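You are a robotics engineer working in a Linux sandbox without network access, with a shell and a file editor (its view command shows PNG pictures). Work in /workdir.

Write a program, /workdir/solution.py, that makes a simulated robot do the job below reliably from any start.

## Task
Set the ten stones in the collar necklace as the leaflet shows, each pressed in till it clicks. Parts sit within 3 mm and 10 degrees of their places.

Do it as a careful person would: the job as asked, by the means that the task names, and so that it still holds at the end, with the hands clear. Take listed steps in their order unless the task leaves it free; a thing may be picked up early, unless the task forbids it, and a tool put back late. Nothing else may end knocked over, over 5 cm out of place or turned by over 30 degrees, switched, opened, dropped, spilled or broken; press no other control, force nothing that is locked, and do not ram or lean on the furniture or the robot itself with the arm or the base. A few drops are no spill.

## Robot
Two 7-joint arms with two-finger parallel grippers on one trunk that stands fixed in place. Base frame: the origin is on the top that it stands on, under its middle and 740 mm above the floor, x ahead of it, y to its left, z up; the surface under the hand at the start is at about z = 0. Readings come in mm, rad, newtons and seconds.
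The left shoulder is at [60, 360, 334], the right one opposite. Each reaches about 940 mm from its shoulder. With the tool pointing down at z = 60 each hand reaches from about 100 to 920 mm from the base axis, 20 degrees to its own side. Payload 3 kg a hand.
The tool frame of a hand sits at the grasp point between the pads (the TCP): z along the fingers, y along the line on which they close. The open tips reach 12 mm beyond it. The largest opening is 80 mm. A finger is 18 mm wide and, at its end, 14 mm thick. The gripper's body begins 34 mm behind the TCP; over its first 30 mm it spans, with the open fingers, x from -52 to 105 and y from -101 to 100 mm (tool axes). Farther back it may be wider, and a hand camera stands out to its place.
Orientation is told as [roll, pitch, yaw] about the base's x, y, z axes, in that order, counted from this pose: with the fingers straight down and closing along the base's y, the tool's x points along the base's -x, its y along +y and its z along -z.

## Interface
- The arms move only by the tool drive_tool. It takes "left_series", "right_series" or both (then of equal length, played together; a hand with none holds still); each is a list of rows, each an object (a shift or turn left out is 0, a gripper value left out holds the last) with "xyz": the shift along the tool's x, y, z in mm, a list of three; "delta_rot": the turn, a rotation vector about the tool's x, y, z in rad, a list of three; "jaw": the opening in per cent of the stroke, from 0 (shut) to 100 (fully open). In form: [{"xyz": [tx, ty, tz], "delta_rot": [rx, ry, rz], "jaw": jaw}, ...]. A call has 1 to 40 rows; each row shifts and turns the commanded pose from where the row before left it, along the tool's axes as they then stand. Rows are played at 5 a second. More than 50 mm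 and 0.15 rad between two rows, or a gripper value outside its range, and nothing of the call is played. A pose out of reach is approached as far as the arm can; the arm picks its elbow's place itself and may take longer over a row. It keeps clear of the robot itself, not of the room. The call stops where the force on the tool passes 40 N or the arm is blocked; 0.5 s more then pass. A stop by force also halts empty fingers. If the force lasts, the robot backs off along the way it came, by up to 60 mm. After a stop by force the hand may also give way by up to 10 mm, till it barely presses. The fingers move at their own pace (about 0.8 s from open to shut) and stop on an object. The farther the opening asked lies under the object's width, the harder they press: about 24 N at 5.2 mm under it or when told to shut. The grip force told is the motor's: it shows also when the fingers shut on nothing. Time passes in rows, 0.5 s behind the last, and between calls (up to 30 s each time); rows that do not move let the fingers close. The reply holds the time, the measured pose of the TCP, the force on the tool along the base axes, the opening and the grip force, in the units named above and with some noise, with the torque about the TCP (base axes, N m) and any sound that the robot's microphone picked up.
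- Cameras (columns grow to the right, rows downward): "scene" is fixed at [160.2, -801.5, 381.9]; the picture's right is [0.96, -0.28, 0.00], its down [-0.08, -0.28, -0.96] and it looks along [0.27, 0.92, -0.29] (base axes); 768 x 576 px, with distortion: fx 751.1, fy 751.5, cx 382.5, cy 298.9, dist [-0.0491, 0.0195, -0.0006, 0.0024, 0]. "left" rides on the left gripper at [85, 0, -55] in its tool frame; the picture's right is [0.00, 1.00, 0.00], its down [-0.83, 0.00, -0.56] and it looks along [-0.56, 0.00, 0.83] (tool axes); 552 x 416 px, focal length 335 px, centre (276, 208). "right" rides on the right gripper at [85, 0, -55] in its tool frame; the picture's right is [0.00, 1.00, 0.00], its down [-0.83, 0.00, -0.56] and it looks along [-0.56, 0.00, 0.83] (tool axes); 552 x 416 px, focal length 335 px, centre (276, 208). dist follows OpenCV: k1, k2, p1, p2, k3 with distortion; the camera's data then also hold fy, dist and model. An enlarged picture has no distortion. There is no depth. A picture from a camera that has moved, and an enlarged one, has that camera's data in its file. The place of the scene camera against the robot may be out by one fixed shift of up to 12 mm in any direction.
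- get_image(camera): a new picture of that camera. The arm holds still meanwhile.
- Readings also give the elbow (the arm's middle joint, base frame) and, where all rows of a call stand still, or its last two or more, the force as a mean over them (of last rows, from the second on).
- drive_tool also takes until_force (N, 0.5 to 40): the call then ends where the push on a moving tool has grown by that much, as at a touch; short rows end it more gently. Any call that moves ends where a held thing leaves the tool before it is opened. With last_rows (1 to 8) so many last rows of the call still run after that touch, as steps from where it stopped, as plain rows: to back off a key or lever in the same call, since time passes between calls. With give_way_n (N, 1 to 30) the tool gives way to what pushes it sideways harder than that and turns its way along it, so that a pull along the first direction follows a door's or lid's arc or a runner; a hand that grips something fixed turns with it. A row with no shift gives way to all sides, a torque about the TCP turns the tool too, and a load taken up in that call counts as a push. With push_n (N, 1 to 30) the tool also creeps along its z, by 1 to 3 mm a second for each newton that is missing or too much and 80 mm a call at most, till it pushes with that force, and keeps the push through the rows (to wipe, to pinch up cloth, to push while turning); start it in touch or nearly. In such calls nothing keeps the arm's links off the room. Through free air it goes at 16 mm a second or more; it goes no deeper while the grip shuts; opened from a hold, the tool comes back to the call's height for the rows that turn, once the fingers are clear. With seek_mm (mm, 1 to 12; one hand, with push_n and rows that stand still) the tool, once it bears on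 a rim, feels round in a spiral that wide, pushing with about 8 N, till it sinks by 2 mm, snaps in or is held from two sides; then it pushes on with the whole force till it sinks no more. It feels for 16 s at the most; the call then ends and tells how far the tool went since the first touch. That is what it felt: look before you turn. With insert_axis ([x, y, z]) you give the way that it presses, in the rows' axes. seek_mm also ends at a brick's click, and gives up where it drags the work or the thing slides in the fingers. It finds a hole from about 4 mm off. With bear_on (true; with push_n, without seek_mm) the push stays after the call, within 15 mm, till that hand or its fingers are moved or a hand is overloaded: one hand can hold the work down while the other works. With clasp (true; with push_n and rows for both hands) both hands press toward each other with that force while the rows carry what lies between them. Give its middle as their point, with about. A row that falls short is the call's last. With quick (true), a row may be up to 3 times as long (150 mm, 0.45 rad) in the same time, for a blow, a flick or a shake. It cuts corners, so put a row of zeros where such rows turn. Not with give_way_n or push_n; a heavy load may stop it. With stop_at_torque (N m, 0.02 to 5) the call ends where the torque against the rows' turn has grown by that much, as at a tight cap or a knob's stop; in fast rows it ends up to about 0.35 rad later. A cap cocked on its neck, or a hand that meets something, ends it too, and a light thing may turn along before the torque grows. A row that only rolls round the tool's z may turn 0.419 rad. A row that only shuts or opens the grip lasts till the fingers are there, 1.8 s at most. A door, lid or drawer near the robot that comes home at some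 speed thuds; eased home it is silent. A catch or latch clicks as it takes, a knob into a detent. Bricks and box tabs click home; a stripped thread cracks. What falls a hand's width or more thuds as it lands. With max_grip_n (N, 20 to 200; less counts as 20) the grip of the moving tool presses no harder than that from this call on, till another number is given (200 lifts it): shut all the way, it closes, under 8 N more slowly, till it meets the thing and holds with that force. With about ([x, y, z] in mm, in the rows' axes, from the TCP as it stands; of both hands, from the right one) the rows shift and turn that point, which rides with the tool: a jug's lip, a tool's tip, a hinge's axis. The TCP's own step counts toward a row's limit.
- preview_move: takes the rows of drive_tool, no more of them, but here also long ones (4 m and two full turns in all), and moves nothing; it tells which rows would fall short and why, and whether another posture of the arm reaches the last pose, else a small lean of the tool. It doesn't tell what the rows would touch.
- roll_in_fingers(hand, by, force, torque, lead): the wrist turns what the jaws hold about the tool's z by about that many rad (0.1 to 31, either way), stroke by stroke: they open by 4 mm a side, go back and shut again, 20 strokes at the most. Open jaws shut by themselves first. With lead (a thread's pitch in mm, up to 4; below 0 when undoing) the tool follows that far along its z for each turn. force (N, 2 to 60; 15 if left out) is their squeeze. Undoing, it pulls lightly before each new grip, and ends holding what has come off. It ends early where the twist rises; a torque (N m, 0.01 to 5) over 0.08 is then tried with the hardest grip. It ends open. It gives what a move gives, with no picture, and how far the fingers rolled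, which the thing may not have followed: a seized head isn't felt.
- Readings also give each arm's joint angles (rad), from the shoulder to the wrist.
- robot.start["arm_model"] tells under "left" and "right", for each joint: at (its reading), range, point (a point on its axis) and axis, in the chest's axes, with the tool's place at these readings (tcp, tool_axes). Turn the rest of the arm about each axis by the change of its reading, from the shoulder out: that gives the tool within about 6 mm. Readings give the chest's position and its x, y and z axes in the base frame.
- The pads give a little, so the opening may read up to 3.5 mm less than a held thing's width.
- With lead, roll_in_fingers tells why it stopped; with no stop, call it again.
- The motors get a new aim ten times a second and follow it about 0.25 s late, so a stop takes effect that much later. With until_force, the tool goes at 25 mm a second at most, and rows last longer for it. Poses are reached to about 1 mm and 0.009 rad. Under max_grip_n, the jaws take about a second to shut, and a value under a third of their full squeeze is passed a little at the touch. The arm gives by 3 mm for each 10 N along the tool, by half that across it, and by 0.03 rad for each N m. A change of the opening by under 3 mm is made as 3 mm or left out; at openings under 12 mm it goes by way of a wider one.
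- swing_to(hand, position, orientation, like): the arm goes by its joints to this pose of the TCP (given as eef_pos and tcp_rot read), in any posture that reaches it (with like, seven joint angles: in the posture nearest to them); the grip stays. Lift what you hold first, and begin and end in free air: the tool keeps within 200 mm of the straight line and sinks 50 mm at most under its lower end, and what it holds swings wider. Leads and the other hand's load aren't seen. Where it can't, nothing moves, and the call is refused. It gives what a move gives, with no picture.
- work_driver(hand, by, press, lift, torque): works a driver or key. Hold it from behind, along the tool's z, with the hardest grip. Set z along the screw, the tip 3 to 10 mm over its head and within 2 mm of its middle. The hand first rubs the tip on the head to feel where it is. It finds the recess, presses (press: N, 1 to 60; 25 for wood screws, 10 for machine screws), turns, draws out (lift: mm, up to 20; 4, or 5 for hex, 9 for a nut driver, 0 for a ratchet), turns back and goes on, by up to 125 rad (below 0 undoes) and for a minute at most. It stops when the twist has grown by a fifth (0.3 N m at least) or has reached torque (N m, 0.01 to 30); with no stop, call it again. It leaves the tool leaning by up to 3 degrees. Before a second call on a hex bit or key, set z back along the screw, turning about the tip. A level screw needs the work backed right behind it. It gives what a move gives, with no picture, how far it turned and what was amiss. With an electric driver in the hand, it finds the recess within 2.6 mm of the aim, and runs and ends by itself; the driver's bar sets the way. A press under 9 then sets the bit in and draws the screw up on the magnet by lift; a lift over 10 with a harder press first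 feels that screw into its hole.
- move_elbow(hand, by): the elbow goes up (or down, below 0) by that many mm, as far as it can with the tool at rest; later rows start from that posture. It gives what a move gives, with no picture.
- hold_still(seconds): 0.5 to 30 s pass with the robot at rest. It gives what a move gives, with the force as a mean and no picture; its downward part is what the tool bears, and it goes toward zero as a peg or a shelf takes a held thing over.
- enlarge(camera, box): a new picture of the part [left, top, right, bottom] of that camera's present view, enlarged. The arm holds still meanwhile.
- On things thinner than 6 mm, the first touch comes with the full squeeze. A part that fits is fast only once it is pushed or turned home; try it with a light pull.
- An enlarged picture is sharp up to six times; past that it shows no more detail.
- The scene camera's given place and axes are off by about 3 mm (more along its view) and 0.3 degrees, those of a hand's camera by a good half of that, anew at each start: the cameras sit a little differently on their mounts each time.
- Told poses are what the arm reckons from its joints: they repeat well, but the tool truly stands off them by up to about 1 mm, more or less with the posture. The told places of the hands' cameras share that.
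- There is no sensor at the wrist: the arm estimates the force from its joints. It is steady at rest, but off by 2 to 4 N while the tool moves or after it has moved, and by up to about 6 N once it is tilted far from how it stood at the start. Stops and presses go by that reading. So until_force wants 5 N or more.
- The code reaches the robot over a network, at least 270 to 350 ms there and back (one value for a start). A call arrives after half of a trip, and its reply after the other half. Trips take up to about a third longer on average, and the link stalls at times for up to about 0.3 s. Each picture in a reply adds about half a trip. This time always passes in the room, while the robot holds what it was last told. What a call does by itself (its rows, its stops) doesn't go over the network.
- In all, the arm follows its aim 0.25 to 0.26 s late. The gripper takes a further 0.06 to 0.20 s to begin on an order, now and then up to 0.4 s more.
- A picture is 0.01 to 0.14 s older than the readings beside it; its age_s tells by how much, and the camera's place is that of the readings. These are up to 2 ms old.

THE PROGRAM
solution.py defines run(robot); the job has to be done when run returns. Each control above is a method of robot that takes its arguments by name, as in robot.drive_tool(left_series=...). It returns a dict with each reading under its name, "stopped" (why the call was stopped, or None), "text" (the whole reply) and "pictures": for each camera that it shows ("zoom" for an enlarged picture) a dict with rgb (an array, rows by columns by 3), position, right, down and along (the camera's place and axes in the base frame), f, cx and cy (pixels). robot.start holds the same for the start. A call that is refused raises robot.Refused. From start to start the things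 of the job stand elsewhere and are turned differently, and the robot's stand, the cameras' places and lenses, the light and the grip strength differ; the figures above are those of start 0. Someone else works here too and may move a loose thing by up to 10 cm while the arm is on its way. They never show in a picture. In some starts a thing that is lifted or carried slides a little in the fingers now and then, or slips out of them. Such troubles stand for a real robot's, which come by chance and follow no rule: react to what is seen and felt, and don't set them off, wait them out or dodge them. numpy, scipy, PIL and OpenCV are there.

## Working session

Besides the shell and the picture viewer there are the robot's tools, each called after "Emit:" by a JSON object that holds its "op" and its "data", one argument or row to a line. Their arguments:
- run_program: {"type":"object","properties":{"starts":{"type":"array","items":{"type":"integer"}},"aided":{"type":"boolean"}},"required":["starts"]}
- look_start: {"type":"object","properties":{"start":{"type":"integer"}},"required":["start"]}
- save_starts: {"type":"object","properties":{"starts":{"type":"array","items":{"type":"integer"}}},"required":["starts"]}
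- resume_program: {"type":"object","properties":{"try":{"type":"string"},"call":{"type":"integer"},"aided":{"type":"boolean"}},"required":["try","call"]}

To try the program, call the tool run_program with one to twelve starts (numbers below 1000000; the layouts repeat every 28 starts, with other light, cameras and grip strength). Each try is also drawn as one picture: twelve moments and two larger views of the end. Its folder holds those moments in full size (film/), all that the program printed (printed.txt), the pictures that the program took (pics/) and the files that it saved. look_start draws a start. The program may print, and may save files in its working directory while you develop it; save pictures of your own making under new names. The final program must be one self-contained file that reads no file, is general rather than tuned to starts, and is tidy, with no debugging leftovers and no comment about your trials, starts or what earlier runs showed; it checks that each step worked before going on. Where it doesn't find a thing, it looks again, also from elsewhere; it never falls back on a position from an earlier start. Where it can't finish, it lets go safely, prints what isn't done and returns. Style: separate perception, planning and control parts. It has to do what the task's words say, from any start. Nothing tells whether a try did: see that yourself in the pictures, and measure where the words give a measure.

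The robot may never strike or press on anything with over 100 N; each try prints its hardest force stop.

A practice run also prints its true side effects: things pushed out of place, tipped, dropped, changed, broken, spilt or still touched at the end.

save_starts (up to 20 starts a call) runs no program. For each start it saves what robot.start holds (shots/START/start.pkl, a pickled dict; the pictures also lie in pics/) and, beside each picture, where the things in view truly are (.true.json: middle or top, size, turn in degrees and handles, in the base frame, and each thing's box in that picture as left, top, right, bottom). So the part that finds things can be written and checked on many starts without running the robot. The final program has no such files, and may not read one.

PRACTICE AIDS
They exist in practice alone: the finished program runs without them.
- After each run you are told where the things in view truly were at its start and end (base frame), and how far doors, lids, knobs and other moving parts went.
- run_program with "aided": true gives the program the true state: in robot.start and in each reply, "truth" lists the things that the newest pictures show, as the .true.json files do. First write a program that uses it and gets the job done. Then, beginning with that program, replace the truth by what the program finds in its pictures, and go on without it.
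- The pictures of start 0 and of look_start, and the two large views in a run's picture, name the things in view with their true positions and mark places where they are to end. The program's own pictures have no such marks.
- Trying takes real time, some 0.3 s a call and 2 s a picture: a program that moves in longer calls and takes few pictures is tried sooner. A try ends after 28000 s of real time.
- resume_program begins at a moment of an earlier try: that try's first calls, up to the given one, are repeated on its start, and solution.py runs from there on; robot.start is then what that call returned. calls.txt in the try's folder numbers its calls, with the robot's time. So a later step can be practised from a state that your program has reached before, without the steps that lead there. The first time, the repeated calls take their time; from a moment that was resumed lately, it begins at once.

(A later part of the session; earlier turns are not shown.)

```bash
cd /workdir; cat src/d_plan.py
```

```text
# ======================================================================================
# Planning: reach and clearance
# ======================================================================================

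SIDES = {"left": 1, "right": -1}
SHOULDERS = {"left": (60.0, 360.0), "right": (60.0, -360.0)}
SHOULDER_HEIGHT, UPPER_ARM, FOREARM, WRIST_OFFSET, WRIST_BEHIND_TOOL = 334.0, 327.0, 393.0, 88.0, 207.0
WRIST_RANGE, ELBOW_ROOM = (-3.55, 1.98), 55.0
TRAVEL_LEVEL, SWING_LEVEL, HIGH_LEVEL = 66.0, 130.0, 330.0


def arm_angle(hand, station):
    """How far the arm is turned outward about its shoulder at a station."""
    x, y = station[:2] - SHOULDERS[hand]
    return SIDES[hand] * np.arctan2(y, x)


def wrist_angle(hand, station):
    """About where the last joint stands at a station."""
    return SIDES[hand] * station[5] - arm_angle(hand, station)


def elbow_swing(hand, station):
    """About how far the elbow stands out sideways beyond its shoulder, where no camera sees it."""
    wrist = transform(station_frame(station), [0, 0, -WRIST_BEHIND_TOOL]) - [*SHOULDERS[hand], SHOULDER_HEIGHT]
    reach, rise = np.hypot(*wrist[:2]) - WRIST_OFFSET, wrist[2]
    span = np.hypot(reach, rise)
    bend = np.arccos(np.clip((UPPER_ARM ** 2 + span ** 2 - FOREARM ** 2) / (2 * UPPER_ARM * span), -1, 1))
    return SIDES[hand] * unit(wrist[:2])[1] * UPPER_ARM * np.cos(np.arctan2(rise, reach) + bend)


def wound(hand, pose):
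    """The station of a frame with the winding that suits the wrist, or None if none does."""
    station = frame_station(pose, 0.0)
    angle = wrist_angle(hand, station)
    middle = np.mean(WRIST_RANGE)
    station[5] += SIDES[hand] * (middle + wrapped(angle - middle) - angle)
    return station if WRIST_RANGE[0] < wrist_angle(hand, station) < WRIST_RANGE[1] else None


class Kinematics:
    """An arm's joints, from the robot's own model of them."""

    def __init__(self, start, hand):
        model = start["arm_model"][hand]
        self.hand = hand
        self.chest = frame(start["chest position"], np.transpose(start["chest axes"]))
        self.readings, self.ranges = np.array(model["at"]), np.array(model["range"])
        self.points, self.axes = np.array(model["point"]), unit(np.array(model["axis"]))
        self.tool = frame(model["tcp"], Rotation.from_matrix(np.transpose(model["tool_axes"])).as_matrix())

    def forward(self, joints):
        """The tool's frame, and a point and the direction of each joint's axis."""
        turns = Rotation.from_rotvec(self.axes * (joints - self.readings)[:, None]).as_matrix()
        link, points, axes = self.chest, [], []
        for point, axis, turn in zip(self.points, self.axes, turns):
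            points.append(transform(link, point))
            axes.append(link[:3, :3] @ axis)
            link = link @ frame(point - turn @ point, turn)
        return link @ self.tool, np.array(points), np.array(axes)

    def posture(self, station):
        """The joint angles for a station with the elbow upright, or None if it is out of reach."""
        goal = station_frame(station)
        joints = np.array([-arm_angle(self.hand, station), 0, 0, 2.4, 0, 0.8, wrist_angle(self.hand, station)])
        free = [0, 1, 3, 4, 5, 6]
        for _ in range(25):
            tool, points, axes = self.forward(joints)
            miss = np.r_[(goal - tool)[:3, 3] / 300, tool[:3, :3] @ turn_between(tool, goal)]
            if np.linalg.norm(miss) < 1e-3:
                within = (joints > self.ranges[:, 0] + 0.05) & (joints < self.ranges[:, 1] - 0.05)
                return joints if within.all() else None
            slopes = np.hstack([np.cross(axes, tool[:3, 3] - points) / 300, axes])[free].T
            step = np.linalg.solve(slopes.T @ slopes + 1e-4 * np.eye(6), slopes.T @ miss)
            joints[free] += step * min(1, 0.5 / np.abs(step).max())
        return None


def box_points(x0, x1, y0, y1, z0, z1, spacing=15.0):
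    axes = [np.linspace(low, high, int(abs(high - low) / spacing) + 2)
            for low, high in ((x0, x1), (y0, y1), (z0, z1))]
    return np.stack(np.meshgrid(*axes), -1).reshape(-1, 3)


HAND_BODY = np.vstack([box_points(-52, 35, -101, 101, -34, -110), box_points(-62, 62, -62, 62, -110, -260),
                       transform(CAMERA_IN_TOOL, box_points(-18, 18, -15, 15, -26, 2))])
FINGER_SPAN = box_points(-FINGER_WIDTH / 2, FINGER_WIDTH / 2, -35, 35, -34, FINGER_TIP)
# The robot keeps these balls on a hand (x, y, z, radius) off its column and its arms' feet (x, y, radius).
HAND_BALLS = np.array([[0, 0, -50, 52], [0, 0, -200, 52], [80, 0, -55, 29]]
                      + [[0, y, -50, 34] for y in (-72, -40, 40, 72)])
POSTS = np.array([[0, 0, 32], [*SHOULDERS["left"], 102], [*SHOULDERS["right"], 102]])


@lru_cache(maxsize=200)
def finger_points(opening, closing_to):
    """Points all over the room that the fingertips take as they close. They are thicker farther back."""
    half = np.vstack([box_points(-FINGER_WIDTH / 2, FINGER_WIDTH / 2, closing_to / 2, opening / 2 + thickness,
                                 back, front, spacing=4.6)
                      for back, front, thickness in [(3, FINGER_TIP, FINGER_THICKNESS), (-7, -3, 17)]])
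    return np.vstack([half, half * [1, -1, 1]])


def robot_gap(station):
    """How far a hand stays off the robot's own column and feet."""
    balls = transform(station_frame(station), HAND_BALLS[:, :3])
    return (np.linalg.norm(balls[:, None, :2] - POSTS[:, :2], axis=-1) - HAND_BALLS[:, 3:] - POSTS[:, 2]).min()


class Prisms:
    """Upright prisms, from their convex, anticlockwise outlines and their heights."""

    def __init__(self, parts):
        count = max((len(polygon) for polygon, _ in parts), default=1)
        self.tops = np.array([top for _, top in parts])
        self.corners, self.normals = np.zeros((2, len(parts), count, 2))
        for index, (polygon, _) in enumerate(parts):
            self.corners[index] = np.resize(polygon, (count, 2))
            self.normals[index] = np.resize(side_normals(polygon), (count, 2))
        self.offsets = (self.corners * self.normals).sum(-1)

    def beside_and_above(self, points, reach):
        """For each point and each prism within reach of them: how far the point is beside and above it."""
        near = ((self.corners.min(1) < points[:, :2].max(0) + reach)
                & (self.corners.max(1) > points[:, :2].min(0) - reach)).all(1)
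        beside = (self.normals[near] @ points[:, :2].T - self.offsets[near, :, None]).max(1)
        return beside, points[:, 2] - self.tops[near, None]

    def gap(self, points):
        """About how far points stay off the prisms, up to 20 mm."""
        return np.maximum(*self.beside_and_above(points, 20)).min(initial=20)

    def headroom(self, points):
        """How far points can sink till they touch a prism, or come within 1.2 mm of its side."""
        beside, above = self.beside_and_above(points, 1.2)
        return above[beside < 1.2].min(initial=np.inf)


GOLD = Prisms(PLATE + RIMS + BAND)
FLOOR = Prisms([(PAD, PAD_TOP)] + PLATE + RIMS + BAND + CLAMPS + PAD_BRACKETS)


@lru_cache(maxsize=20)
def fixtures(filled):
    """What a hand keeps well off: the pad's sides and the stones that are set."""
    return Prisms([(PAD, PAD_TOP - 8)] + [(bezel.outline(0), BEZEL_FLOOR + STONE_TOP) for bezel in filled])


def steps_along(path, longest_shift, largest_turn):
    """A path's first station, and others that follow the path in steps no larger than these."""
    stations = path[:1]
    for start, end in zip(path, path[1:]):
        change = end - start
        parts = max(np.linalg.norm(change[:3]) / longest_shift, np.linalg.norm(change[3:]) / largest_turn)
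        stations += list(np.linspace(start, end, int(np.ceil(parts - 1e-6)) + 1)[1:])
    return stations


# Level places on the pad inside the neck, in the collar's frame; its middle first.
NECK_SPOTS = [(-12, 0), (22, 0), (-12, 32), (-12, -32), (-42, 0)]


class Bench:
    """What is known of the bench, and how far a hand stays off it."""

    def __init__(self, collar, leaflet):
        self.collar, self.leaflet = collar, leaflet
        self.loose, self.filled = [], []
        self.spots = list(NECK_SPOTS)

    @property
    def neck(self):
        return self.spot_place(NECK_SPOTS[0])

    def spot_place(self, spot):
        return transform(self.collar, [*spot, PAD_TOP])

    def shun(self, place):
        """Use the spot at a place last from now on."""
        self.spots.sort(key=lambda spot: distance(self.spot_place(spot), place) < 20)

    @property
    def empty(self):
        return [bezel for bezel in BEZELS if bezel not in self.filled]

    def stones(self, colour):
        return [stone for stone in self.loose if stone.colour == colour]

    def lacks(self, colour):
        """Whether more stones of a colour are needed than have been found."""
        return sum(bezel.colour == colour for bezel in self.empty) > len(self.stones(colour))

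    def stone_in(self, bezel):
        """The loose stone of a bezel's colour that has come to stand in it; or None."""
        seat = transform(self.collar, bezel.seat[:3, 3])
        return next((stone for stone in self.stones(bezel.colour) if tilt_of(stone.pose) < 0.15
                     and distance(stone.pose[:3, 3], seat) < 2.5 and stone.pose[2, 3] < BEZEL_RIM - 0.7), None)

    def record(self, stone):
        """Note a stone, in place of what was thought to lie there."""
        self.loose = [other for other in self.loose if distance(other.middle, stone.middle) > 14] + [stone]

    def level_at(self, place):
        x, y, _ = transform(inverse(self.collar), np.r_[place[:2], 0])
        return PLATE_TOP if on_plate(x, y) else PAD_TOP if on_pad(x, y) else 0.0

    def is_by_gold(self, place):
        return GOLD.gap(transform(inverse(self.collar), [[*place[:2], 0]])) < 6

    def is_news(self, colour, place):
        """Whether a sighting is on this job's part of the bench, and not a known stone or a picture."""
        behind, sideways, _ = transform(inverse(self.leaflet), place)
        if behind > 120 or abs(place[1]) > 500 or (behind > 0 and abs(sideways) < LEAFLET_WIDTH / 2 + behind):
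            return False
        known = self.loose + [Stone(bezel.colour, self.collar @ bezel.seat) for bezel in self.filled]
        return all(distance(place, stone.middle) > {"gold": 28, stone.colour: 15}.get(colour, 10) for stone in known)

    def leaflet_gap(self, points, width=LEAFLET_WIDTH):
        behind, sideways, up = transform(inverse(self.leaflet), points).T
        off_face = up * np.cos(LEAFLET_SLOPE) - behind * np.sin(LEAFLET_SLOPE)
        return np.max([off_face, up - LEAFLET_HEIGHT, np.abs(sideways) - width / 2 - 15], 0).min()

    def headroom(self, points):
        """How far points can sink till they touch the bench's top, the pad or the collar."""
        return min(points[:, 2].min(), FLOOR.headroom(transform(inverse(self.collar), points)))

    def fixture_gap(self, points):
        return fixtures(tuple(self.filled)).gap(transform(inverse(self.collar), points))

    def stone_gap(self, points, but=None):
        near = [stone.corners for stone in self.loose
                if stone is not but and np.linalg.norm(points - stone.middle, axis=1).min() < 40]
        return Prisms([(corners[ConvexHull(corners[:, :2]).vertices, :2], corners[:, 2].max())
                       for corners in near]).gap(points)

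    def body_gap(self, station):
        """How far the hand, but for its fingertips, stays off everything."""
        pose = station_frame(station)
        body = transform(pose, HAND_BODY)
        low = body[body[:, 2] < 60]
        gaps = [robot_gap(station) + 2, self.leaflet_gap(body), self.leaflet_gap(transform(pose, FINGER_SPAN))]
        if len(low) and min(gaps) > 0:
            gaps += [self.fixture_gap(low), self.stone_gap(low), low[:, 2].min(),
                     FLOOR.gap(transform(inverse(self.collar), low))]
        return min(gaps)

    def back_row_gap(self, station):
        """How far the hand stays in front of the row that the leaflet and the stock stand in."""
        return self.leaflet_gap(transform(station_frame(station), HAND_BODY), width=np.inf)

    def finger_gap(self, station, opening, closing_to, but=None):
        """How far the fingertips stay off the things beside them; below 0 if they would touch down."""
        points = transform(station_frame(station), finger_points(opening, closing_to))
        if self.headroom(points) < 0.4:
            return -1.0
        return min(self.fixture_gap(points), self.stone_gap(points, but), self.leaflet_gap(points))

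    def clear_routes(self, hand, start, end):
        """Ways that keep the hand's body off everything and its elbow in; last those that are tight."""
        first, last, tight = self.body_gap(start), self.body_gap(end), []
        for path in routes(start, end, self.neck - [60, 0, 0]):
            stations = steps_along(path, 25, 0.15)
            gap = min(self.body_gap(station) for station in stations)
            swing = max(elbow_swing(hand, station) for station in stations)
            if gap > min(first - 0.5, last - 0.5, 8) and last > 2 and swing < ELBOW_ROOM:
                yield path
            elif gap > min(first - 0.5, 2) and swing < max(elbow_swing(hand, start), ELBOW_ROOM) + 15:
                tight.append(path)
        yield from tight


def routes(start, end, hub):
    """Ways from one station to another: up, across and down; straight, or turning over the hub."""
    for least in (TRAVEL_LEVEL, 170.0):
        leave, arrive = at_level(start, max(start[2], least)), at_level(end, max(end[2], least))
        yield [start, leave, arrive, end]
        yield [start, leave, np.r_[hub[:2], leave[2:]], np.r_[hub[:2], arrive[2:]], arrive, end]


def viewing_station(target, yaw, reach):
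    """The station with the fingers down at which the camera looks at a target from so far."""
    pose = station_frame([0, 0, 0, 0, 0, yaw])
    return np.r_[target - transform(pose @ CAMERA_IN_TOOL, [0, 0, reach]), 0, 0, yaw]


def awkwardness(hand, station):
    """A cost for a hand that is wound up, far over on the other side, or close to its own shoulder."""
    return (0.4 * abs(wrist_angle(hand, station) + 0.2) + max(-SIDES[hand] * station[1], 0) / 120
            + max(320 - distance(station, SHOULDERS[hand]), 0) / 25)


# ======================================================================================
# Planning: grips, settings and releases
# ======================================================================================

WALL_MIDDLE, GRIP_HEIGHT = 7.0, 18.8
GRIP_TURNS = np.radians(np.arange(0, 360, 7.5))
# How far a hand can pitch, either way, with its fingertips on a level top.
PITCH_RANGES = [(-0.55, 0.78), (-0.4, 0.65), (-0.2, 0.4), (0.0, 0.0)]
# How much wider than a stone the fingers open, the room that they then want beside them, and a cost.
Play = namedtuple("Play", "extra room cost")
PLAYS = [Play(4, 0.3, 12.0), Play(6, 2.2, 1.6), Play(10, 3.0, 0.8), Play(14, 3.8, 0.0)]


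@dataclass(frozen=True)
class Style:
    """A way to take a stone: the hand's pitch, and where the stone's middle is along the tool's x and y.

    A high grip leaves the foot free for setting; a low one only fetches the stone to the neck.
    """
    pitch: float = 0.0
    along: float = 0.0
    side: float = 0.0
    high: bool = False


SETTING_STYLE = Style(high=True)
FETCHING_STYLES = [Style(pitch, along, side) for pitch in (0.0, -0.2, -0.3, -0.4, -0.55, 0.25, 0.5, 0.75)
                   for along in (0, -4, 4, -7, 7) for side in (0, -12, 12, -20, 20, -27, 27)]


@dataclass
class Grip:
    """A hand's way to take one stone, with its yaw counted from the stone's bearing."""
    hand: str
    turn: float
    style: Style
    station: np.ndarray
    opening: float
    width: float
    cost: float


def contacts(stone, turn):
    """For a hand with that yaw from the stone's bearing: the point between the fingers' contacts, the
    stone's width there and a cost for how badly the contacts face each other."""
    closing = np.r_[heading(stone.bearing + turn + np.pi / 2), 0] @ stone.pose[:3, :3]
    width = np.ptp(stone.cut.body.points @ closing)
    if abs(closing[2]) > 0.45:
        return stone.middle, width, 30 + min(150 * (1 - abs(closing[2])), 25)
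    sideways = unit(closing[:2])
    lengthways = np.array([sideways[1], -sideways[0]])
    along, across = stone.cut.outline @ lengthways, stone.cut.outline @ sideways
    first, second = along[across > across.max() - 0.3], along[across < across.min() + 0.3]
    skew = max(first.min() - second.max(), second.min() - first.max(), 0) + 20 * abs(closing[2])
    middle = (lengthways * (first.mean() + second.mean()) + sideways * (across.max() + across.min())) / 2
    return transform(stone.pose, np.r_[middle, WALL_MIDDLE]), width, skew


def lean_along(axis, yaw):
    """The pitch of a hand with that yaw whose fingers lie along an axis; 0 if it closes along the axis."""
    forward = axis[:2] @ heading(yaw)
    return np.arctan2(forward, axis[2]) if np.hypot(forward, axis[2]) > 0.5 else 0.0


def best_pitch(lean, pitch_range):
    """The pitch that brings a stone with that lean in the fingers most upright, and the tilt that is left."""
    return min(((pitch, abs(wrapped(lean + pitch))) for pitch in (np.clip(-lean, *pitch_range), *pitch_range)),
               key=lambda option: option[1])


def style_cost(style, lean, length):
    """A cost for taking a stone in that style, given how it leans and how long it is along the hand.

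    A stone that is let go with too much tilt left falls back on its head; a long one sooner.
    """
    _, tilt_left = best_pitch(wrapped(lean - style.pitch), PITCH_RANGES[0])
    falls_back_from = np.pi / 2 + np.arctan2(STONE_GIRDLE - STONE_TOP / 2, length / 2)
    return (8 * tilt_left + 30 * np.clip(tilt_left + 0.15 - falls_back_from, 0, 0.3)
            + 4 * abs(style.pitch - 0.3 * np.sin(lean)) + 0.08 * style.along ** 2 + 0.12 * abs(style.side))


def make_grips(bench, stone, turn, style):
    """That grip on a stone for each hand that can do it; none if there is no room for it."""
    centre, width, skew = contacts(stone, turn)
    station = pitched(np.zeros(3), stone.bearing + turn, style.pitch)
    pose = station_frame(station)
    depth = GRIP_HEIGHT - WALL_MIDDLE if style.high else 6
    pose[:3, 3] = station[:3] = centre - transform(pose, [style.along, style.side, depth])
    span, closing_to = round(width + 2 * abs(style.side)), 0 if style.side else round(width)
    lift = 0 if style.high else max(1.5 - bench.headroom(transform(pose, finger_points(span + 4, closing_to))), 0)
    station = raised(station, lift)
    if lift > 5.5 or robot_gap(station) < 1:
        return []
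    fitting = takewhile(lambda play: span + play.extra <= FULL_OPENING
                        and bench.finger_gap(station, span + play.extra, closing_to, stone) > play.room, PLAYS)
    play = max(fitting, default=None)
    body_room = 0 if play is None else bench.body_gap(station)
    if body_room < 3 or style.high and play is PLAYS[0]:
        return []
    finger_room = bench.finger_gap(station, span + play.extra, closing_to, stone)
    cost = 0.5 * skew + 0.15 * (width - 17) + play.cost + 0.25 * max(8 - finger_room, 0) + 0.15 * lift ** 2
    cost += 0.2 * max(15 - min(body_room, bench.back_row_gap(station)), 0) + 0.4 * max(6 - robot_gap(station), 0)
    stations = {hand: wound(hand, station_frame(station)) for hand in SIDES}
    return [Grip(hand, turn, style, station, span + play.extra, width, cost + awkwardness(hand, station))
            for hand, station in stations.items() if station is not None]


def plan_settings(bench, hand, seats, in_tool, width):
    """Stations that bring a held stone into one of its seats, with their costs, best first."""
    options = []
    for seat in seats:
        station = wound(hand, seat @ inverse(in_tool))
        if station is None:
            continue
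        room = bench.finger_gap(station, round(width + 5), round(width))
        if room > 0.8 and bench.body_gap(station) > 5:
            options.append((0.5 * abs(station[5] + 0.4 * SIDES[hand]) + 0.4 * max(5 - room, 0), station))
    return sorted(options, key=lambda option: option[0])


def setting_grips(bench, stone, bezel):
    """High grips with which a standing stone can go straight into its bezel, best first."""
    grips, known_settings = [], {}
    turns = [turn for turn in GRIP_TURNS if contacts(stone, turn)[2] < 5]
    for grip in (grip for turn in turns for grip in make_grips(bench, stone, turn, SETTING_STYLE)):
        hand, turn = grip.hand, grip.turn
        key = hand, round(wrapped(turn + 0.01, 2 * np.pi / stone.cut.symmetry), 3)
        if key not in known_settings:
            in_tool = inverse(station_frame(grip.station)) @ stone.pose
            known_settings[key] = plan_settings(bench, hand, bezel.seats(bench.collar), in_tool, grip.width)
        if known_settings[key]:
            grip.cost += known_settings[key][0][0]
            grips.append(grip)
    return sorted(grips, key=lambda grip: grip.cost)


def fetching_grips(bench, stone):
    """Low grips that bring a stone out of a tight place or a tilt, about the best first."""
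    options = []
    for turn in GRIP_TURNS:
        skew, lean = contacts(stone, turn)[2], lean_along(stone.pose[:3, 2], stone.bearing + turn)
        length = contacts(stone, turn + np.pi / 2)[1]
        options += [(style_cost(style, lean, length), 0.4 * skew, turn, style) for style in FETCHING_STYLES]
    batch = []
    for cost, _, turn, style in sorted(options, key=lambda option: option[0] + option[1]):
        batch += [replace(grip, cost=grip.cost + cost) for grip in make_grips(bench, stone, turn, style)]
        if len(batch) >= 30:
            yield from sorted(batch, key=lambda grip: grip.cost)
            batch = []
    yield from sorted(batch, key=lambda grip: grip.cost)


def plan_grips(bench, stone, bezel):
    """Ways to take a stone for a bezel, best first."""
    if stone.stands:
        yield from setting_grips(bench, stone, bezel)
    yield from fetching_grips(bench, stone)


def plan_releases(bench, hand, held, width, near_yaw):
    """Stations that put a held stone down inside the neck, as upright as can be; best first."""
    lean = lean_along(FINGERS_DOWN @ held.pose[:3, 2], 0.0)
    yaws = sorted(np.radians(np.arange(-180, 180, 22.5)), key=lambda yaw: abs(yaw - 0.5 * near_yaw))
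    tips = finger_points(round(width + 7), round(width))
    for pitch, spot, yaw in product(dict.fromkeys(best_pitch(lean, limits)[0] for limits in PITCH_RANGES),
                                    bench.spots, yaws):
        pose = station_frame(pitched(np.zeros(3), yaw, pitch))
        lowest = min(transform(pose, held.corners)[:, 2].min(), transform(pose, tips)[:, 2].min() - 1.5)
        pose[:3, 3] = bench.spot_place(spot) - np.r_[transform(pose, held.middle)[:2], lowest]
        station = wound(hand, pose)
        if (station is not None and bench.body_gap(station) > 2.5
                and bench.finger_gap(station, round(width + 7), 0) > 4):
            yield station


def pressing_station(collar, bezel, yaw):
    """The station at which the shut fingertips rest on a stone that is set."""
    top = transform(collar @ bezel.seat, [*bezel.cut.middle[:2], bezel.cut.table[0, 2]])
    return np.r_[top + [0, 0, FINGER_TIP], 0, 0, yaw]


def pressing_ways(bench, bezel):
    """Hands and yaws to press on a stone with, best first: those that keep off the set stones."""
    def cost(way):
        station = pressing_station(bench.collar, bezel, way[1])
        return awkwardness(way[0], station) + 0.5 * max(3 - bench.finger_gap(station, 0, 0), 0)

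    return sorted(product(SIDES, np.radians(np.arange(-90, 91, 15))), key=cost)
```

```bash
cd /workdir; cat src/e_arm.py
```

```text
# ======================================================================================
# Control: one arm
# ======================================================================================

ROWS_PER_CALL = 40
STILL = {"xyz": [0, 0, 0]}


def rows_along(path, longest_shift, largest_turn):
    """The rows of drive_tool for a list of stations."""
    poses = [station_frame(station) for station in steps_along(path, longest_shift, largest_turn)]
    return [{"xyz": (inverse(before) @ after)[:3, 3].tolist(), "delta_rot": turn_between(before, after).tolist()}
            for before, after in zip(poses, poses[1:])]


def with_opening(rows, opening):
    """The rows, at least one, with the fingers told to go to that opening if one is given."""
    rows = rows or [STILL]
    return rows if opening is None else [{**rows[0], "jaw": 100 * opening / FULL_OPENING}] + rows[1:]


class Arm:
    """Moves one hand, keeps track of its commanded station and takes its pictures.

    collar is the collar's frame as this hand sees it; held is a stone with its pose in the tool's frame;
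    clicks counts the stones that were heard to click home in its moves, less those heard to pop out.
    """

    def __init__(self, robot, hand):
        self.robot, self.hand = robot, hand
        self.reading = robot.start
        self.station = frame_station(self.pose, 0.0)
        self.kinematics = Kinematics(robot.start, hand)
        self.mount = np.eye(4)
        self.collar = None
        self.held = None
        self.clicks = 0

    @property
    def pose(self):
        turn = Rotation.from_euler("xyz", self.reading[f"{self.hand}_tcp_rot"]).as_matrix() @ FINGERS_DOWN
        return frame(self.reading[f"{self.hand}_eef_pos"], turn)

    @property
    def gap(self):
        return self.reading[f"{self.hand}_finger_gap"]

    @property
    def joints(self):
        return np.array(self.reading[f"{self.hand}_joint angles"])

    @property
    def lag(self):
        """How far the hand stands off its commanded station."""
        return frame_station(self.pose, self.station[5]) - self.station

    @property
    def is_crooked(self):
        """Whether the elbow has wandered out to the side, as it does when left to itself."""
        return abs(self.joints[2]) > 0.25

    @property
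    def is_there(self):
        return np.linalg.norm(self.lag[:3]) < 3 and np.linalg.norm(self.lag[3:]) < 0.03

    def can_follow(self, path, opening=None):
        rows = with_opening(rows_along(path, 150, 0.6), opening)
        try:
            return "fall short" not in self.robot.preview_move(**{f"{self.hand}_series": rows})["text"]
        except self.robot.Refused:
            return False

    def play(self, rows, **options):
        """Play rows. Gives whether all of them ran; if not, the hand's station is where it stands."""
        for first in range(0, len(rows), ROWS_PER_CALL):
            series = {f"{self.hand}_series": rows[first:first + ROWS_PER_CALL]}
            try:
                self.reading = self.robot.drive_tool(**series, **options)
            except self.robot.Refused as refusal:
                self.station = frame_station(self.pose, self.wrist_yaw())
                raise Trouble(f"the {self.hand} hand's move is refused: {refusal}") from refusal
            heard = str(self.reading.get("heard", ""))
            self.clicks += heard.count("snap") + heard.count("click") - heard.count("pop")
            if self.reading["stopped"]:
                self.station = frame_station(self.pose, self.wrist_yaw())
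                return False
        return True

    def wrist_yaw(self):
        """The hand's yaw as its last joint tells it: rough, but with the right winding."""
        station = frame_station(self.pose, 0.0)
        return station[5] + SIDES[self.hand] * (self.joints[6] - wrist_angle(self.hand, station))

    def take_posture(self, joints):
        """Keep the hand at its station and bring the joints near these angles, if the arm can."""
        turn = Rotation.from_matrix(station_frame(self.station)[:3, :3] @ FINGERS_DOWN)
        with suppress(self.robot.Refused):
            self.reading = self.robot.swing_to(hand=self.hand, position=self.station[:3].tolist(),
                                               orientation=turn.as_euler("xyz").tolist(), like=joints.tolist())
            note("swing", joints.round(2), (self.joints - joints).round(2))

    def straighten(self):
        """Bring the elbow upright again, in small swings."""
        joints = self.joints
        upright = self.kinematics.posture(self.station) if self.is_crooked else None
        if upright is not None:
            for part in np.linspace(0, 1, int(np.abs(upright - joints).max() / 0.3) + 2)[1:]:
                self.take_posture(joints + part * (upright - joints))

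    def follow(self, path, step=35.0, opening=None, **options):
        """Go through free air along stations, and check that the hand got there."""
        rows = with_opening(rows_along([self.station] + list(path), step, 0.14), opening)
        self.station = path[-1].copy()
        if not (self.play(rows, **options) and (self.is_there or self.play([STILL] * 5))):
            raise Trouble(f"the {self.hand} hand {self.reading['stopped']}")
        if not self.is_there:
            note("lag", self.lag.round(3))
            self.station = frame_station(self.pose, self.wrist_yaw())
            self.take_posture(self.joints)
            raise Trouble(f"the {self.hand} hand did not get to its place")

    def settle(self, station, step=35.0):
        """Go to a near station, and take out what the hand then stands off it."""
        self.follow([station], step)
        if np.linalg.norm(self.lag[:3]) > 0.9:
            self.station = self.station + np.r_[self.lag[:3], 0, 0, 0]
            self.follow([station], step)

    def push_to(self, z, step=1.5):
        """Command a height that the hand may not reach; it then pushes like a spring.

        Gives how far it stays above that height.
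        """
        target = at_level(self.station, z)
        rows = rows_along([self.station, target], step, 0.14) + [STILL]
        self.station = target
        self.play(rows)
        return self.pose[2, 3] - z

    def lower_to_touch(self):
        self.play(rows_along([self.station, at_level(self.station, FINGER_TIP)], 3, 0.14), until_force=8)
        self.station = frame_station(self.pose, self.wrist_yaw())

    def set_jaws(self, opening):
        self.play(with_opening([STILL] * 4, opening))

    def view(self, picture):
        return View(picture, self.mount, self.gap, self.collar)

    def picture(self):
        return self.view(self.robot.get_image(camera=self.hand)["pictures"][self.hand])

    def close_up(self, point, width):
        """An enlarged picture that spans about width mm round a point, or as much as the camera sees."""
        full = self.robot.start["pictures"][self.hand]
        size = np.array(full["rgb"].shape[1::-1])
        x, y, depth = transform(inverse(self.pose @ CAMERA_IN_TOOL @ self.mount), point)
        half = np.clip(full["f"] * width / depth / size[0], 1 / 6, 1) * size / 2
        middle = np.clip([full["cx"], full["cy"]] + full["f"] * np.array([x, y]) / depth, half, size - half)
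        box = np.round(np.r_[middle - half, middle + half]).astype(int).tolist()
        return self.view(self.robot.enlarge(camera=self.hand, box=box)["pictures"]["zoom"])
```

```bash
cd /workdir; cat src/f_task.py
```

```text
# ======================================================================================
# Control: both arms at the bench
# ======================================================================================

# Places (x, sideways) and forward leans from which a hand looks over its half of the bench.
LOOKOUTS = [(330, 170, 0.2), (300, 170, 0.75), (440, 330, 0.3), (400, 60, 0.45), (330, 330, 0.7)]
# Points of the collar that a hand looks at to set its camera right, and its yaws there.
CALIBRATION_VIEWS = [(-70, 0, 0.6), (-75, 45, -0.2), (-75, -45, -0.2), (-70, 0, -1.3)]
# The middles of three close views that cover the collar's plate.
COLLAR_PARTS = at_height([[-108, 0], [-55, 62], [-55, -62]], PLATE_TOP)
# The sides from which a hand looks at a place, each with the yaws that will do.
VIEWING_YAWS = [(0, 0.5, -0.5), (1.9, 1.3, 0.8), (-1.9, -1.3, -0.8), (3.1, 2.6, -2.6)]


def lookout_station(hand, x, sideways, lean):
    return np.array([x, SIDES[hand] * sideways, HIGH_LEVEL, 0, lean, 0], float)


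def parking(hand):
    return np.array([540, SIDES[hand] * 360, 420, 0, 0, 0], float)


class Worker:
    """Moves the arms about the bench, one at a time, and finds what is on it."""

    def __init__(self, robot):
        self.arms = {hand: Arm(robot, hand) for hand in SIDES}
        self.bench = None

    def route(self, arm, end, opening=None):
        """A way for the arm to a station that clears the bench and the robot; or None."""
        if arm.kinematics.posture(end) is None:
            return None
        paths = self.bench.clear_routes(arm.hand, arm.station, end)
        return next((path for path in paths if arm.can_follow(path, opening)), None)

    def way_to(self, arm, end):
        path = self.route(arm, end)
        if path is None:
            raise Trouble(f"the {arm.hand} hand has no clear way")
        return path

    def carry(self, arm, end):
        arm.follow(self.way_to(arm, end)[1:], step=25)

    def cross(self, arm, path, opening=None):
        """Take the empty hand along a path. As the arm turns outward, bring its elbow in now and then."""
        leg = []
        for station in steps_along([arm.station] + path, 35, 0.14):
            leg.append(station)
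            turned = arm_angle(arm.hand, station) - arm_angle(arm.hand, arm.station)
            if turned > 0.3 and station[2] >= SWING_LEVEL and self.bench.body_gap(station) > 15:
                arm.follow(leg, opening=opening)
                arm.straighten()
                leg = []
        if leg:
            arm.follow(leg, opening=opening)

    def rise(self, arm):
        """Lift the empty hand to where it can travel, or to where its elbow can swing back if it has to."""
        level = SWING_LEVEL if arm.is_crooked else TRAVEL_LEVEL
        if arm.station[2] < level:
            arm.follow([at_level(arm.station, level)])
        if arm.station[2] >= SWING_LEVEL:
            arm.straighten()

    def park(self, arm):
        if not np.allclose(arm.station, parking(arm.hand)):
            self.rise(arm)
            self.cross(arm, self.way_to(arm, parking(arm.hand)))

    def make_ready(self, arm):
        """Park the other arm, and lift this one."""
        for other in self.arms.values():
            if other is not arm:
                self.park(other)
        self.rise(arm)

    def go_if_free(self, arm, station):
        """Bring the empty hand to a station. Gives whether there was a way."""
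        if station is None or self.bench.body_gap(station) < 8 or arm.kinematics.posture(station) is None:
            return False
        self.make_ready(arm)
        path = self.route(arm, station)
        if path is not None:
            self.cross(arm, path, FULL_OPENING)
        return path is not None

    def go_and_view(self, place, reaches, yaws):
        """Bring a hand's camera to look at a place. Gives the arm, or None if none can."""
        arms = sorted(self.arms.values(), key=lambda arm: abs(distance(place, SHOULDERS[arm.hand]) - 450))
        for arm, reach, yaw in product(arms, reaches, yaws):
            if self.go_if_free(arm, wound(arm.hand, station_frame(viewing_station(place, yaw, reach)))):
                return arm
        return None

    def get_bearings(self):
        """Find the collar and the leaflet, and set each hand's camera right on the collar."""
        for arm in self.arms.values():
            top = at_level(arm.station, max(arm.station[2], HIGH_LEVEL))
            arm.follow([top, parking(arm.hand)], opening=FULL_OPENING)
        views = []
        for lookout in LOOKOUTS:
            for arm in self.arms.values():
                arm.straighten()
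                arm.follow([lookout_station(arm.hand, *lookout)])
                views.append(arm.picture())
                arm.follow([parking(arm.hand)])
            collar, leaflet = find_collar(views[-2:]), find_leaflet(views)
            if collar is None or leaflet is None:
                continue
            note("collar", collar[:2, 3], np.degrees(yaw_of(collar)), "leaflet", leaflet[:2, 3], np.degrees(yaw_of(leaflet)))
            self.bench = Bench(collar, leaflet)
            if all(self.calibrate(arm) for arm in self.arms.values()):
                return
            self.leave()
        raise Trouble("the collar or its leaflet is not to be made out")

    def calibrate(self, arm):
        """Find the collar as this hand sees it, and how its camera sits. Gives whether that worked."""
        arm.collar, arm.mount = None, np.eye(4)
        parts = transform(self.bench.collar, COLLAR_PARTS)
        wide_views, close_views = [], []
        for x, y, yaw in CALIBRATION_VIEWS:
            target = transform(self.bench.collar, [x, y * SIDES[arm.hand], PLATE_TOP])
            if self.go_if_free(arm, viewing_station(target, yaw * SIDES[arm.hand], 190)):
                wide_views.append(arm.picture())
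                close_views += [arm.close_up(part, 110) for part in parts]
        fit = fit_collar_and_mount(wide_views, close_views, self.bench.collar) if len(wide_views) > 1 else None
        if fit is not None:
            arm.collar, arm.mount = fit
            self.bench.collar = arm.collar
            note("calibrated", arm.hand, len(wide_views), arm.collar[:2, 3].round(2), np.degrees(yaw_of(arm.collar)).round(2), arm.mount[:3, 3].round(2), (turn_between(np.eye(4), arm.mount) * 1000).round(1))
        return fit is not None

    def note_stones(self, arm, view):
        """Note the standing stones that a hand's view shows and that are not known yet.

        Gives the colours and places of other new things that may be stones; as gold those away from
        the collar that may be the foot of a stone that lies on its head.
        """
        bench, unclear = self.bench, []
        for colour in [*CUTS, "gold"]:
            for places in sightings(view, colour, bench.level_at):
                if not all(bench.is_news(colour, place) for place in places):
                    continue
                gems = [place + [0, 0, STONE_GIRDLE] for place in places]
                level = [place for place in places if place[2] != PLATE_TOP and colour in CUTS]
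                stone = measure_standing(arm.close_up(gems[0], 60), colour, level) if level else None
                if stone is not None:
                    bench.record(stone)
                elif colour in CUTS or not bench.is_by_gold(places[0]):
                    unclear += [(colour, gem) for gem in gems]
        return unclear

    def inspect(self, colour, place):
        """Look at a place from several sides, and note the stone that lies there, however it does."""
        views = [view for _, view in islice(self.views_round(place, (170, 260), 70), 3)]
        pose = measure_fallen(views, colour, place)
        if pose is None or not self.bench.is_news(colour, Stone(colour, pose).middle):
            return
        level = self.bench.level_at(Stone(colour, pose).middle)
        if tilt_of(pose) < 0.12 and abs(pose[2, 3] - level) < 2 and level != PLATE_TOP:
            self.bench.record(Stone(colour, flat_frame(*pose[:2, 3], level, yaw_of(pose))))
        else:
            self.bench.record(Stone(colour, pose, stands=False))

    def views_round(self, place, reaches, width):
        """Views of a place from each side in turn, each with the arm that stands there to take it."""
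        for yaws in VIEWING_YAWS:
            arm = self.go_and_view(place, reaches, yaws)
            if arm is not None:
                yield arm, arm.close_up(place, width)

    def views_of_bench(self):
        for lookout, arm in product(LOOKOUTS, reversed(self.arms.values())):
            if self.go_if_free(arm, lookout_station(arm.hand, *lookout)):
                yield arm, arm.picture()

    def views_for_search(self, last_seen):
        """Views round where a stone was last seen, over the whole bench, and at last close to the collar."""
        if last_seen is not None:
            yield from self.views_round(np.r_[last_seen[:2], PAD_TOP], (280, 340), np.inf)
        yield from self.views_of_bench()
        for part in transform(self.bench.collar, COLLAR_PARTS):
            yield from self.views_round(part, (190, 260), 130)

    def survey(self):
        """Look over the bench till all the stones are found."""
        for arm, view in self.views_of_bench():
            self.note_stones(arm, view)
            if not any(self.bench.lacks(colour) for colour in CUTS):
                return

    def search(self, colour, last_seen):
        """Look for a stone that is lost, and closely at all that may be it."""
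        inspected = []
        for arm, view in self.views_for_search(last_seen):
            for place in (place for seen, place in self.note_stones(arm, view) if seen in (colour, "gold")):
                if self.bench.lacks(colour) and all(distance(place, old) > 8 for old in inspected):
                    inspected.append(place)
                    self.inspect(colour, place)
            if not self.bench.lacks(colour):
                return

    def leave(self):
        for arm in self.arms.values():
            self.park(arm)


# ======================================================================================
# Control: the job
# ======================================================================================

APPROACH_HEIGHT, HOVER_HEIGHT = 26.0, 13.0
# How far below its seat a stone is commanded, in turn, till it clicks: about 14 to 35 N.
GRIPPED_DEPTHS, FINGERTIP_DEPTHS = (5.5, 8.0, 10.5, 12.5), (4.0, 6.5, 9.0)
# A light pull takes a stone out again, so the hand still pushes by this much when the fingers open.
PARTING_PUSH = 3.0
SHUT_GAP = 11.0
ROUNDS, ATTEMPTS, DEAD_ENDS, GRIPS_TO_PREVIEW = 2, 14, 2, 40


class Setter(Worker):
    """Takes the stones and sets them."""

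    def __init__(self, robot):
        super().__init__(robot)
        self.last_seen = None
        self.tried = []

    @property
    def clicks(self):
        return sum(arm.clicks for arm in self.arms.values())

    # ---- taking a stone and putting it down

    def is_untried(self, grip):
        return not any(grip.hand == old.hand and grip.style == old.style and distance(grip.station, old.station) < 4
                       and abs(grip.station[5] - old.station[5]) < 0.3 for old in self.tried)

    def choose_grip(self, bezel):
        """A stone for the bezel, a grip on it, and the way to just above that."""
        seat = transform(self.bench.collar, bezel.seat[:3, 3])
        for stone in sorted(self.bench.stones(bezel.colour), key=lambda stone: distance(stone.middle, seat)):
            grips = (grip for grip in plan_grips(self.bench, stone, bezel) if self.is_untried(grip)
                     and self.arms[grip.hand].kinematics.posture(grip.station) is not None)
            for grip in islice(grips, GRIPS_TO_PREVIEW):
                self.make_ready(self.arms[grip.hand])
                path = self.route(self.arms[grip.hand], grip.station, grip.opening)
                if path is not None:
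                    note("grip", grip.hand, grip.station.round(2), round(grip.width, 1), grip.opening, round(grip.cost, 2), len(path), "" if grip.style.high else grip.style)
                    return stone, grip, path[1:-1] + [raised(grip.station, APPROACH_HEIGHT)]
        raise DeadEnd("there is no such stone that a hand can get at")

    def confirm(self, arm, stone):
        """Measure a stone again from close by, and look for others that have come near it."""
        seen = measure_again(arm.close_up(stone.middle, 60), stone)
        self.bench.loose.remove(stone)
        if seen is not None:
            self.bench.record(seen)
        self.note_stones(arm, arm.picture())
        if seen not in self.bench.loose:
            raise Trouble("the stone is no longer where it was")
        return seen

    def pick(self, bezel):
        """Take a stone for the bezel. Gives the arm that holds it, and its grip."""
        stone, planned, path = self.choose_grip(bezel)
        arm, self.last_seen = self.arms[planned.hand], stone.middle
        self.tried.append(planned)
        self.cross(arm, path, planned.opening)
        stone = self.confirm(arm, stone)
        grips = make_grips(self.bench, stone, planned.turn, planned.style)
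        grip = next((grip for grip in grips if grip.hand == arm.hand), None)
        if grip is None or distance(grip.station, arm.station) > 8 or abs(grip.station[5] - arm.station[5]) > 0.3:
            raise Trouble("the stone needs another grip")
        above = raised(grip.station, APPROACH_HEIGHT)
        if not arm.can_follow([arm.station, above, grip.station], grip.opening):
            raise Trouble("the stone needs another grip")
        arm.follow([above], opening=grip.opening)
        arm.follow([raised(grip.station, height) for height in (3, 1, 0)], step=5, until_force=12)
        arm.set_jaws(0)
        self.bench.loose.remove(stone)
        arm.held = Stone(stone.colour, frame((0, -grip.style.side, 0)) @ inverse(arm.pose) @ stone.pose)
        note("gap", arm.gap, "width", round(grip.width, 1), "force", arm.reading[f"{arm.hand}_finger_force"])
        self.measure_hold(arm, resting=True)
        return arm, grip

    def measure_hold(self, arm, resting=False):
        """See how the stone sits in the fingers. Gives whether that showed."""
        if arm.gap < SHUT_GAP:
            raise Trouble("the stone is not in the fingers")
        stone = arm.held
        view = arm.close_up(transform(arm.pose, stone.middle), 44)
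        seen = measure_held(view, stone.colour, arm.pose @ stone.pose, resting)
        if seen is not None:
            stone.pose = inverse(arm.pose) @ seen
        return seen is not None

    def let_go(self, arm, push=0.0):
        """Ease the load down to a push of so many mm, open the fingers a little and lift them clear."""
        arm.push_to(max(arm.pose[2, 3] - push, arm.station[2]))
        note("eased", arm.lag[:3].round(2), arm.reading[f"{arm.hand}_ft_force"])
        arm.set_jaws(arm.gap + 6.5)
        note("opened", arm.lag[:3].round(2), arm.reading[f"{arm.hand}_ft_force"])
        arm.held = None
        arm.follow([raised(arm.station, 25 + push)], step=10)

    def put_down(self, arm):
        """Stand the held stone on the pad inside the neck, or lay it there as upright as can be."""
        stone = arm.held
        for station in islice(plan_releases(self.bench, arm.hand, stone, arm.gap + 1.5, arm.station[5]), 20):
            path = self.route(arm, station)
            if path is None:
                continue
            pose = station_frame(station) @ stone.pose
            arm.follow(path[1:-1], step=25)
            self.last_seen = transform(pose, stone.cut.middle)
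            try:
                arm.follow([raised(station, 4)], step=5, until_force=12)
            except Trouble:
                self.bench.shun(self.last_seen)
                raise
            arm.push_to(station[2] - 0.5)
            note("put down", station.round(2), "tilt", round(tilt_of(pose), 2))
            if tilt_of(pose) < 0.15:
                self.bench.record(Stone(stone.colour, flat_frame(*pose[:2, 3], PAD_TOP, yaw_of(pose))))
            self.let_go(arm)
            return
        raise Trouble("the stone cannot be put down")

    def empty_hands(self):
        """Put down what a hand still holds; note where it was if the stone has slipped out."""
        for arm in self.arms.values():
            if arm.held is None:
                continue
            arm.play([STILL] * 5)
            if arm.gap < SHUT_GAP:
                self.last_seen, arm.held = arm.station[:3], None
                arm.set_jaws(25)
            else:
                self.put_down(arm)

    # ---- setting a stone

    def settings(self, arm, bezel, collar):
        """The stations that put the held stone into its seat, best first."""
        settings = plan_settings(self.bench, arm.hand, bezel.seats(collar), arm.held.pose, arm.gap + 1.5)
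        stations = [station for _, station in settings if arm.kinematics.posture(station) is not None]
        if not stations or inverse(arm.held.pose)[2, 3] > GRIP_HEIGHT + 3:
            raise Trouble("the stone cannot be set as it sits in the fingers")
        return stations

    def aim(self, arm, bezel):
        """Hold the stone over its bezel and look at both. Gives the station that seats it."""
        self.carry(arm, raised(self.settings(arm, bezel, arm.collar)[0], HOVER_HEIGHT))
        if not self.measure_hold(arm):
            raise Trouble("the stone has shifted in the fingers")
        seat = transform(arm.collar, bezel.seat[:3, 3])
        collar = refit_collar(arm.close_up(seat, 100), arm.collar, self.bench.empty, seat)
        station = min(self.settings(arm, bezel, collar), key=lambda station: abs(station[5] - arm.station[5]))
        if abs(station[5] - arm.station[5]) > 0.3:
            raise Trouble("the stone has shifted in the fingers")
        return station

    def insert(self, arm, bezel):
        """Lower the held stone into its bezel. Gives the station that seats it."""
        for offset in (0.0, 0.0, 1.2, -1.2):
            station = self.aim(arm, bezel)
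            station[:2] += offset * heading(station[5])
            arm.follow([raised(station, HOVER_HEIGHT - 3)])
            arm.settle(raised(station, 5.5))
            short = arm.push_to(station[2] - 0.5) - 0.5
            note("entry", station.round(2), "short", round(short, 2), arm.lag[:2].round(2), arm.reading[f"{arm.hand}_ft_force"])
            if arm.gap < SHUT_GAP:
                raise Trouble("the stone is not in the fingers")
            if short < 2.6:
                return station
            arm.follow([raised(station, HOVER_HEIGHT)], step=5)
        raise Trouble("the stone does not go into its bezel")

    def press(self, arm, seated_z, depths, clicks_before):
        """Press harder and harder till one more click has been heard."""
        for depth in depths:
            if self.clicks <= clicks_before:
                arm.push_to(seated_z - depth)
                note("press", depth, round(arm.pose[2, 3] - seated_z, 2), arm.lag[:2].round(2), arm.reading[f"{arm.hand}_ft_force"], self.clicks)

    def place(self, arm, bezel):
        """Set the held stone, and check that it clicked, stayed in and sits right."""
        yaw = self.settings(arm, bezel, arm.collar)[0][5]
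        self.carry(arm, np.r_[self.bench.neck[:2], TRAVEL_LEVEL, 0, 0, yaw])
        if not self.measure_hold(arm):
            raise Trouble("the stone has shifted in the fingers")
        clicks_before = self.clicks
        station = self.insert(arm, bezel)
        self.last_seen = station[:3]
        self.press(arm, station[2], GRIPPED_DEPTHS, clicks_before)
        self.let_go(arm, PARTING_PUSH)
        if self.clicks <= clicks_before:
            print(f"{bezel}: not fast yet")
            self.press_on_top(bezel)
        elif not (self.shows_seated(arm, bezel) or self.looks_seated(bezel)):
            raise Trouble("the stone clicked but is not in its bezel")

    def press_on_top(self, bezel):
        """Press a stone that stands in its bezel home with the shut fingertips."""
        if not self.looks_seated(bezel):
            raise Trouble("the stone does not stand in its bezel")
        for hand, yaw in pressing_ways(self.bench, bezel):
            arm = self.arms[hand]
            station = pressing_station(arm.collar, bezel, yaw)
            if self.go_if_free(arm, raised(station, 30)):
                arm.set_jaws(0)
                arm.settle(raised(station, 6), step=6)
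                self.press(arm, station[2], FINGERTIP_DEPTHS, self.clicks)
                arm.follow([raised(station, 25)], step=4)
                arm.set_jaws(30)
                if not self.shows_seated(arm, bezel):
                    raise Trouble("the stone has come out of its bezel")
                return
        raise Trouble("no hand can press the stone")

    # ---- checking

    def shows_seated(self, arm, bezel):
        middle = transform(arm.collar @ bezel.seat, bezel.cut.middle)
        return is_seated(arm.close_up(middle, 50), bezel, arm.collar)

    def looks_seated(self, bezel):
        """Whether a close look from one side or another shows the right stone in a bezel."""
        middle = transform(self.bench.collar @ bezel.seat, bezel.cut.middle)
        views = islice(self.views_round(middle, (170, 260), 50), 3)
        return any(is_seated(view, bezel, arm.collar) for arm, view in views)

    def review(self):
        """Look at the whole collar, and count a bezel as empty again if its stone is not in it."""
        middle = transform(self.bench.collar, [-75, 0, BEZEL_RIM])
        arm = self.go_and_view(middle, (230, 280), VIEWING_YAWS[0])
        doubtful = [bezel for bezel in self.bench.filled if arm is None or not self.shows_seated(arm, bezel)]
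        for bezel in doubtful:
            if not self.looks_seated(bezel):
                self.bench.filled.remove(bezel)

    def firm_up(self):
        """While fewer clicks have been heard than stones are set, press one after the other again."""
        for bezel in self.bench.filled:
            if self.clicks < len(self.bench.filled):
                print(f"{bezel}: may be loose")
                try:
                    self.press_on_top(bezel)
                except Trouble as trouble:
                    print(f"{bezel}: {trouble}")

    # ---- the whole job

    def try_to_set(self, bezel):
        """One go at a bezel. Gives whether its stone is set, and not just fetched to the neck."""
        self.empty_hands()
        if self.bench.lacks(bezel.colour):
            self.search(bezel.colour, self.last_seen)
        fallen_in = self.bench.stone_in(bezel)
        if fallen_in is not None:
            self.bench.loose.remove(fallen_in)
            self.press_on_top(bezel)
            return True
        arm, grip = self.pick(bezel)
        if grip.style.high:
            self.place(arm, bezel)
        return grip.style.high

    def forget(self, colour):
        """Drop what is known of a colour's loose stones, so that they are looked for anew."""
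        for stone in self.bench.stones(colour):
            self.bench.loose.remove(stone)
            self.last_seen = stone.middle

    def set_stone(self, bezel):
        """Set one stone. After a step that fails, put it down or find it, and start over."""
        self.tried, dead_ends = [], 0
        for _ in range(ATTEMPTS):
            try:
                if self.try_to_set(bezel):
                    self.bench.filled.append(bezel)
                    self.last_seen = None
                    return
            except DeadEnd as trouble:
                print(f"{bezel}: {trouble}")
                dead_ends += 1
                if dead_ends == DEAD_ENDS:
                    return
                self.forget(bezel.colour)
            except Trouble as trouble:
                print(f"{bezel}: {trouble}")

    def set_all(self):
        self.get_bearings()
        self.survey()
        for _ in range(ROUNDS):
            for bezel in self.bench.empty:
                note("-----", bezel)
                self.set_stone(bezel)
            self.empty_hands()
            self.firm_up()
            self.review()
            if not self.bench.empty:
                return

    def withdraw(self, arm):
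        """Put down what a hand holds, right where it is if need be, and take the hand away."""
        try:
            self.empty_hands()
            self.park(arm)
        except Trouble:
            if arm.held is not None:
                arm.lower_to_touch()
                self.let_go(arm)
            arm.follow([raised(arm.station, 60)], step=10)

    def report(self):
        missing = BEZELS if self.bench is None else self.bench.empty
        if missing:
            return "Not set: " + ", ".join(map(str, missing))
        if self.clicks < len(BEZELS):
            return "All ten stones sit in their bezels, but not each of them was heard to click."
        return "All ten stones are set."


def run(robot):
    setter = Setter(robot)
    try:
        setter.set_all()
    except Trouble as trouble:
        print(f"The job is broken off: {trouble}")
    for arm in setter.arms.values() if setter.bench is not None else ():
        try:
            setter.withdraw(arm)
        except Trouble as trouble:
            print(f"The {arm.hand} hand is not withdrawn: {trouble}")
    print(setter.report())
```

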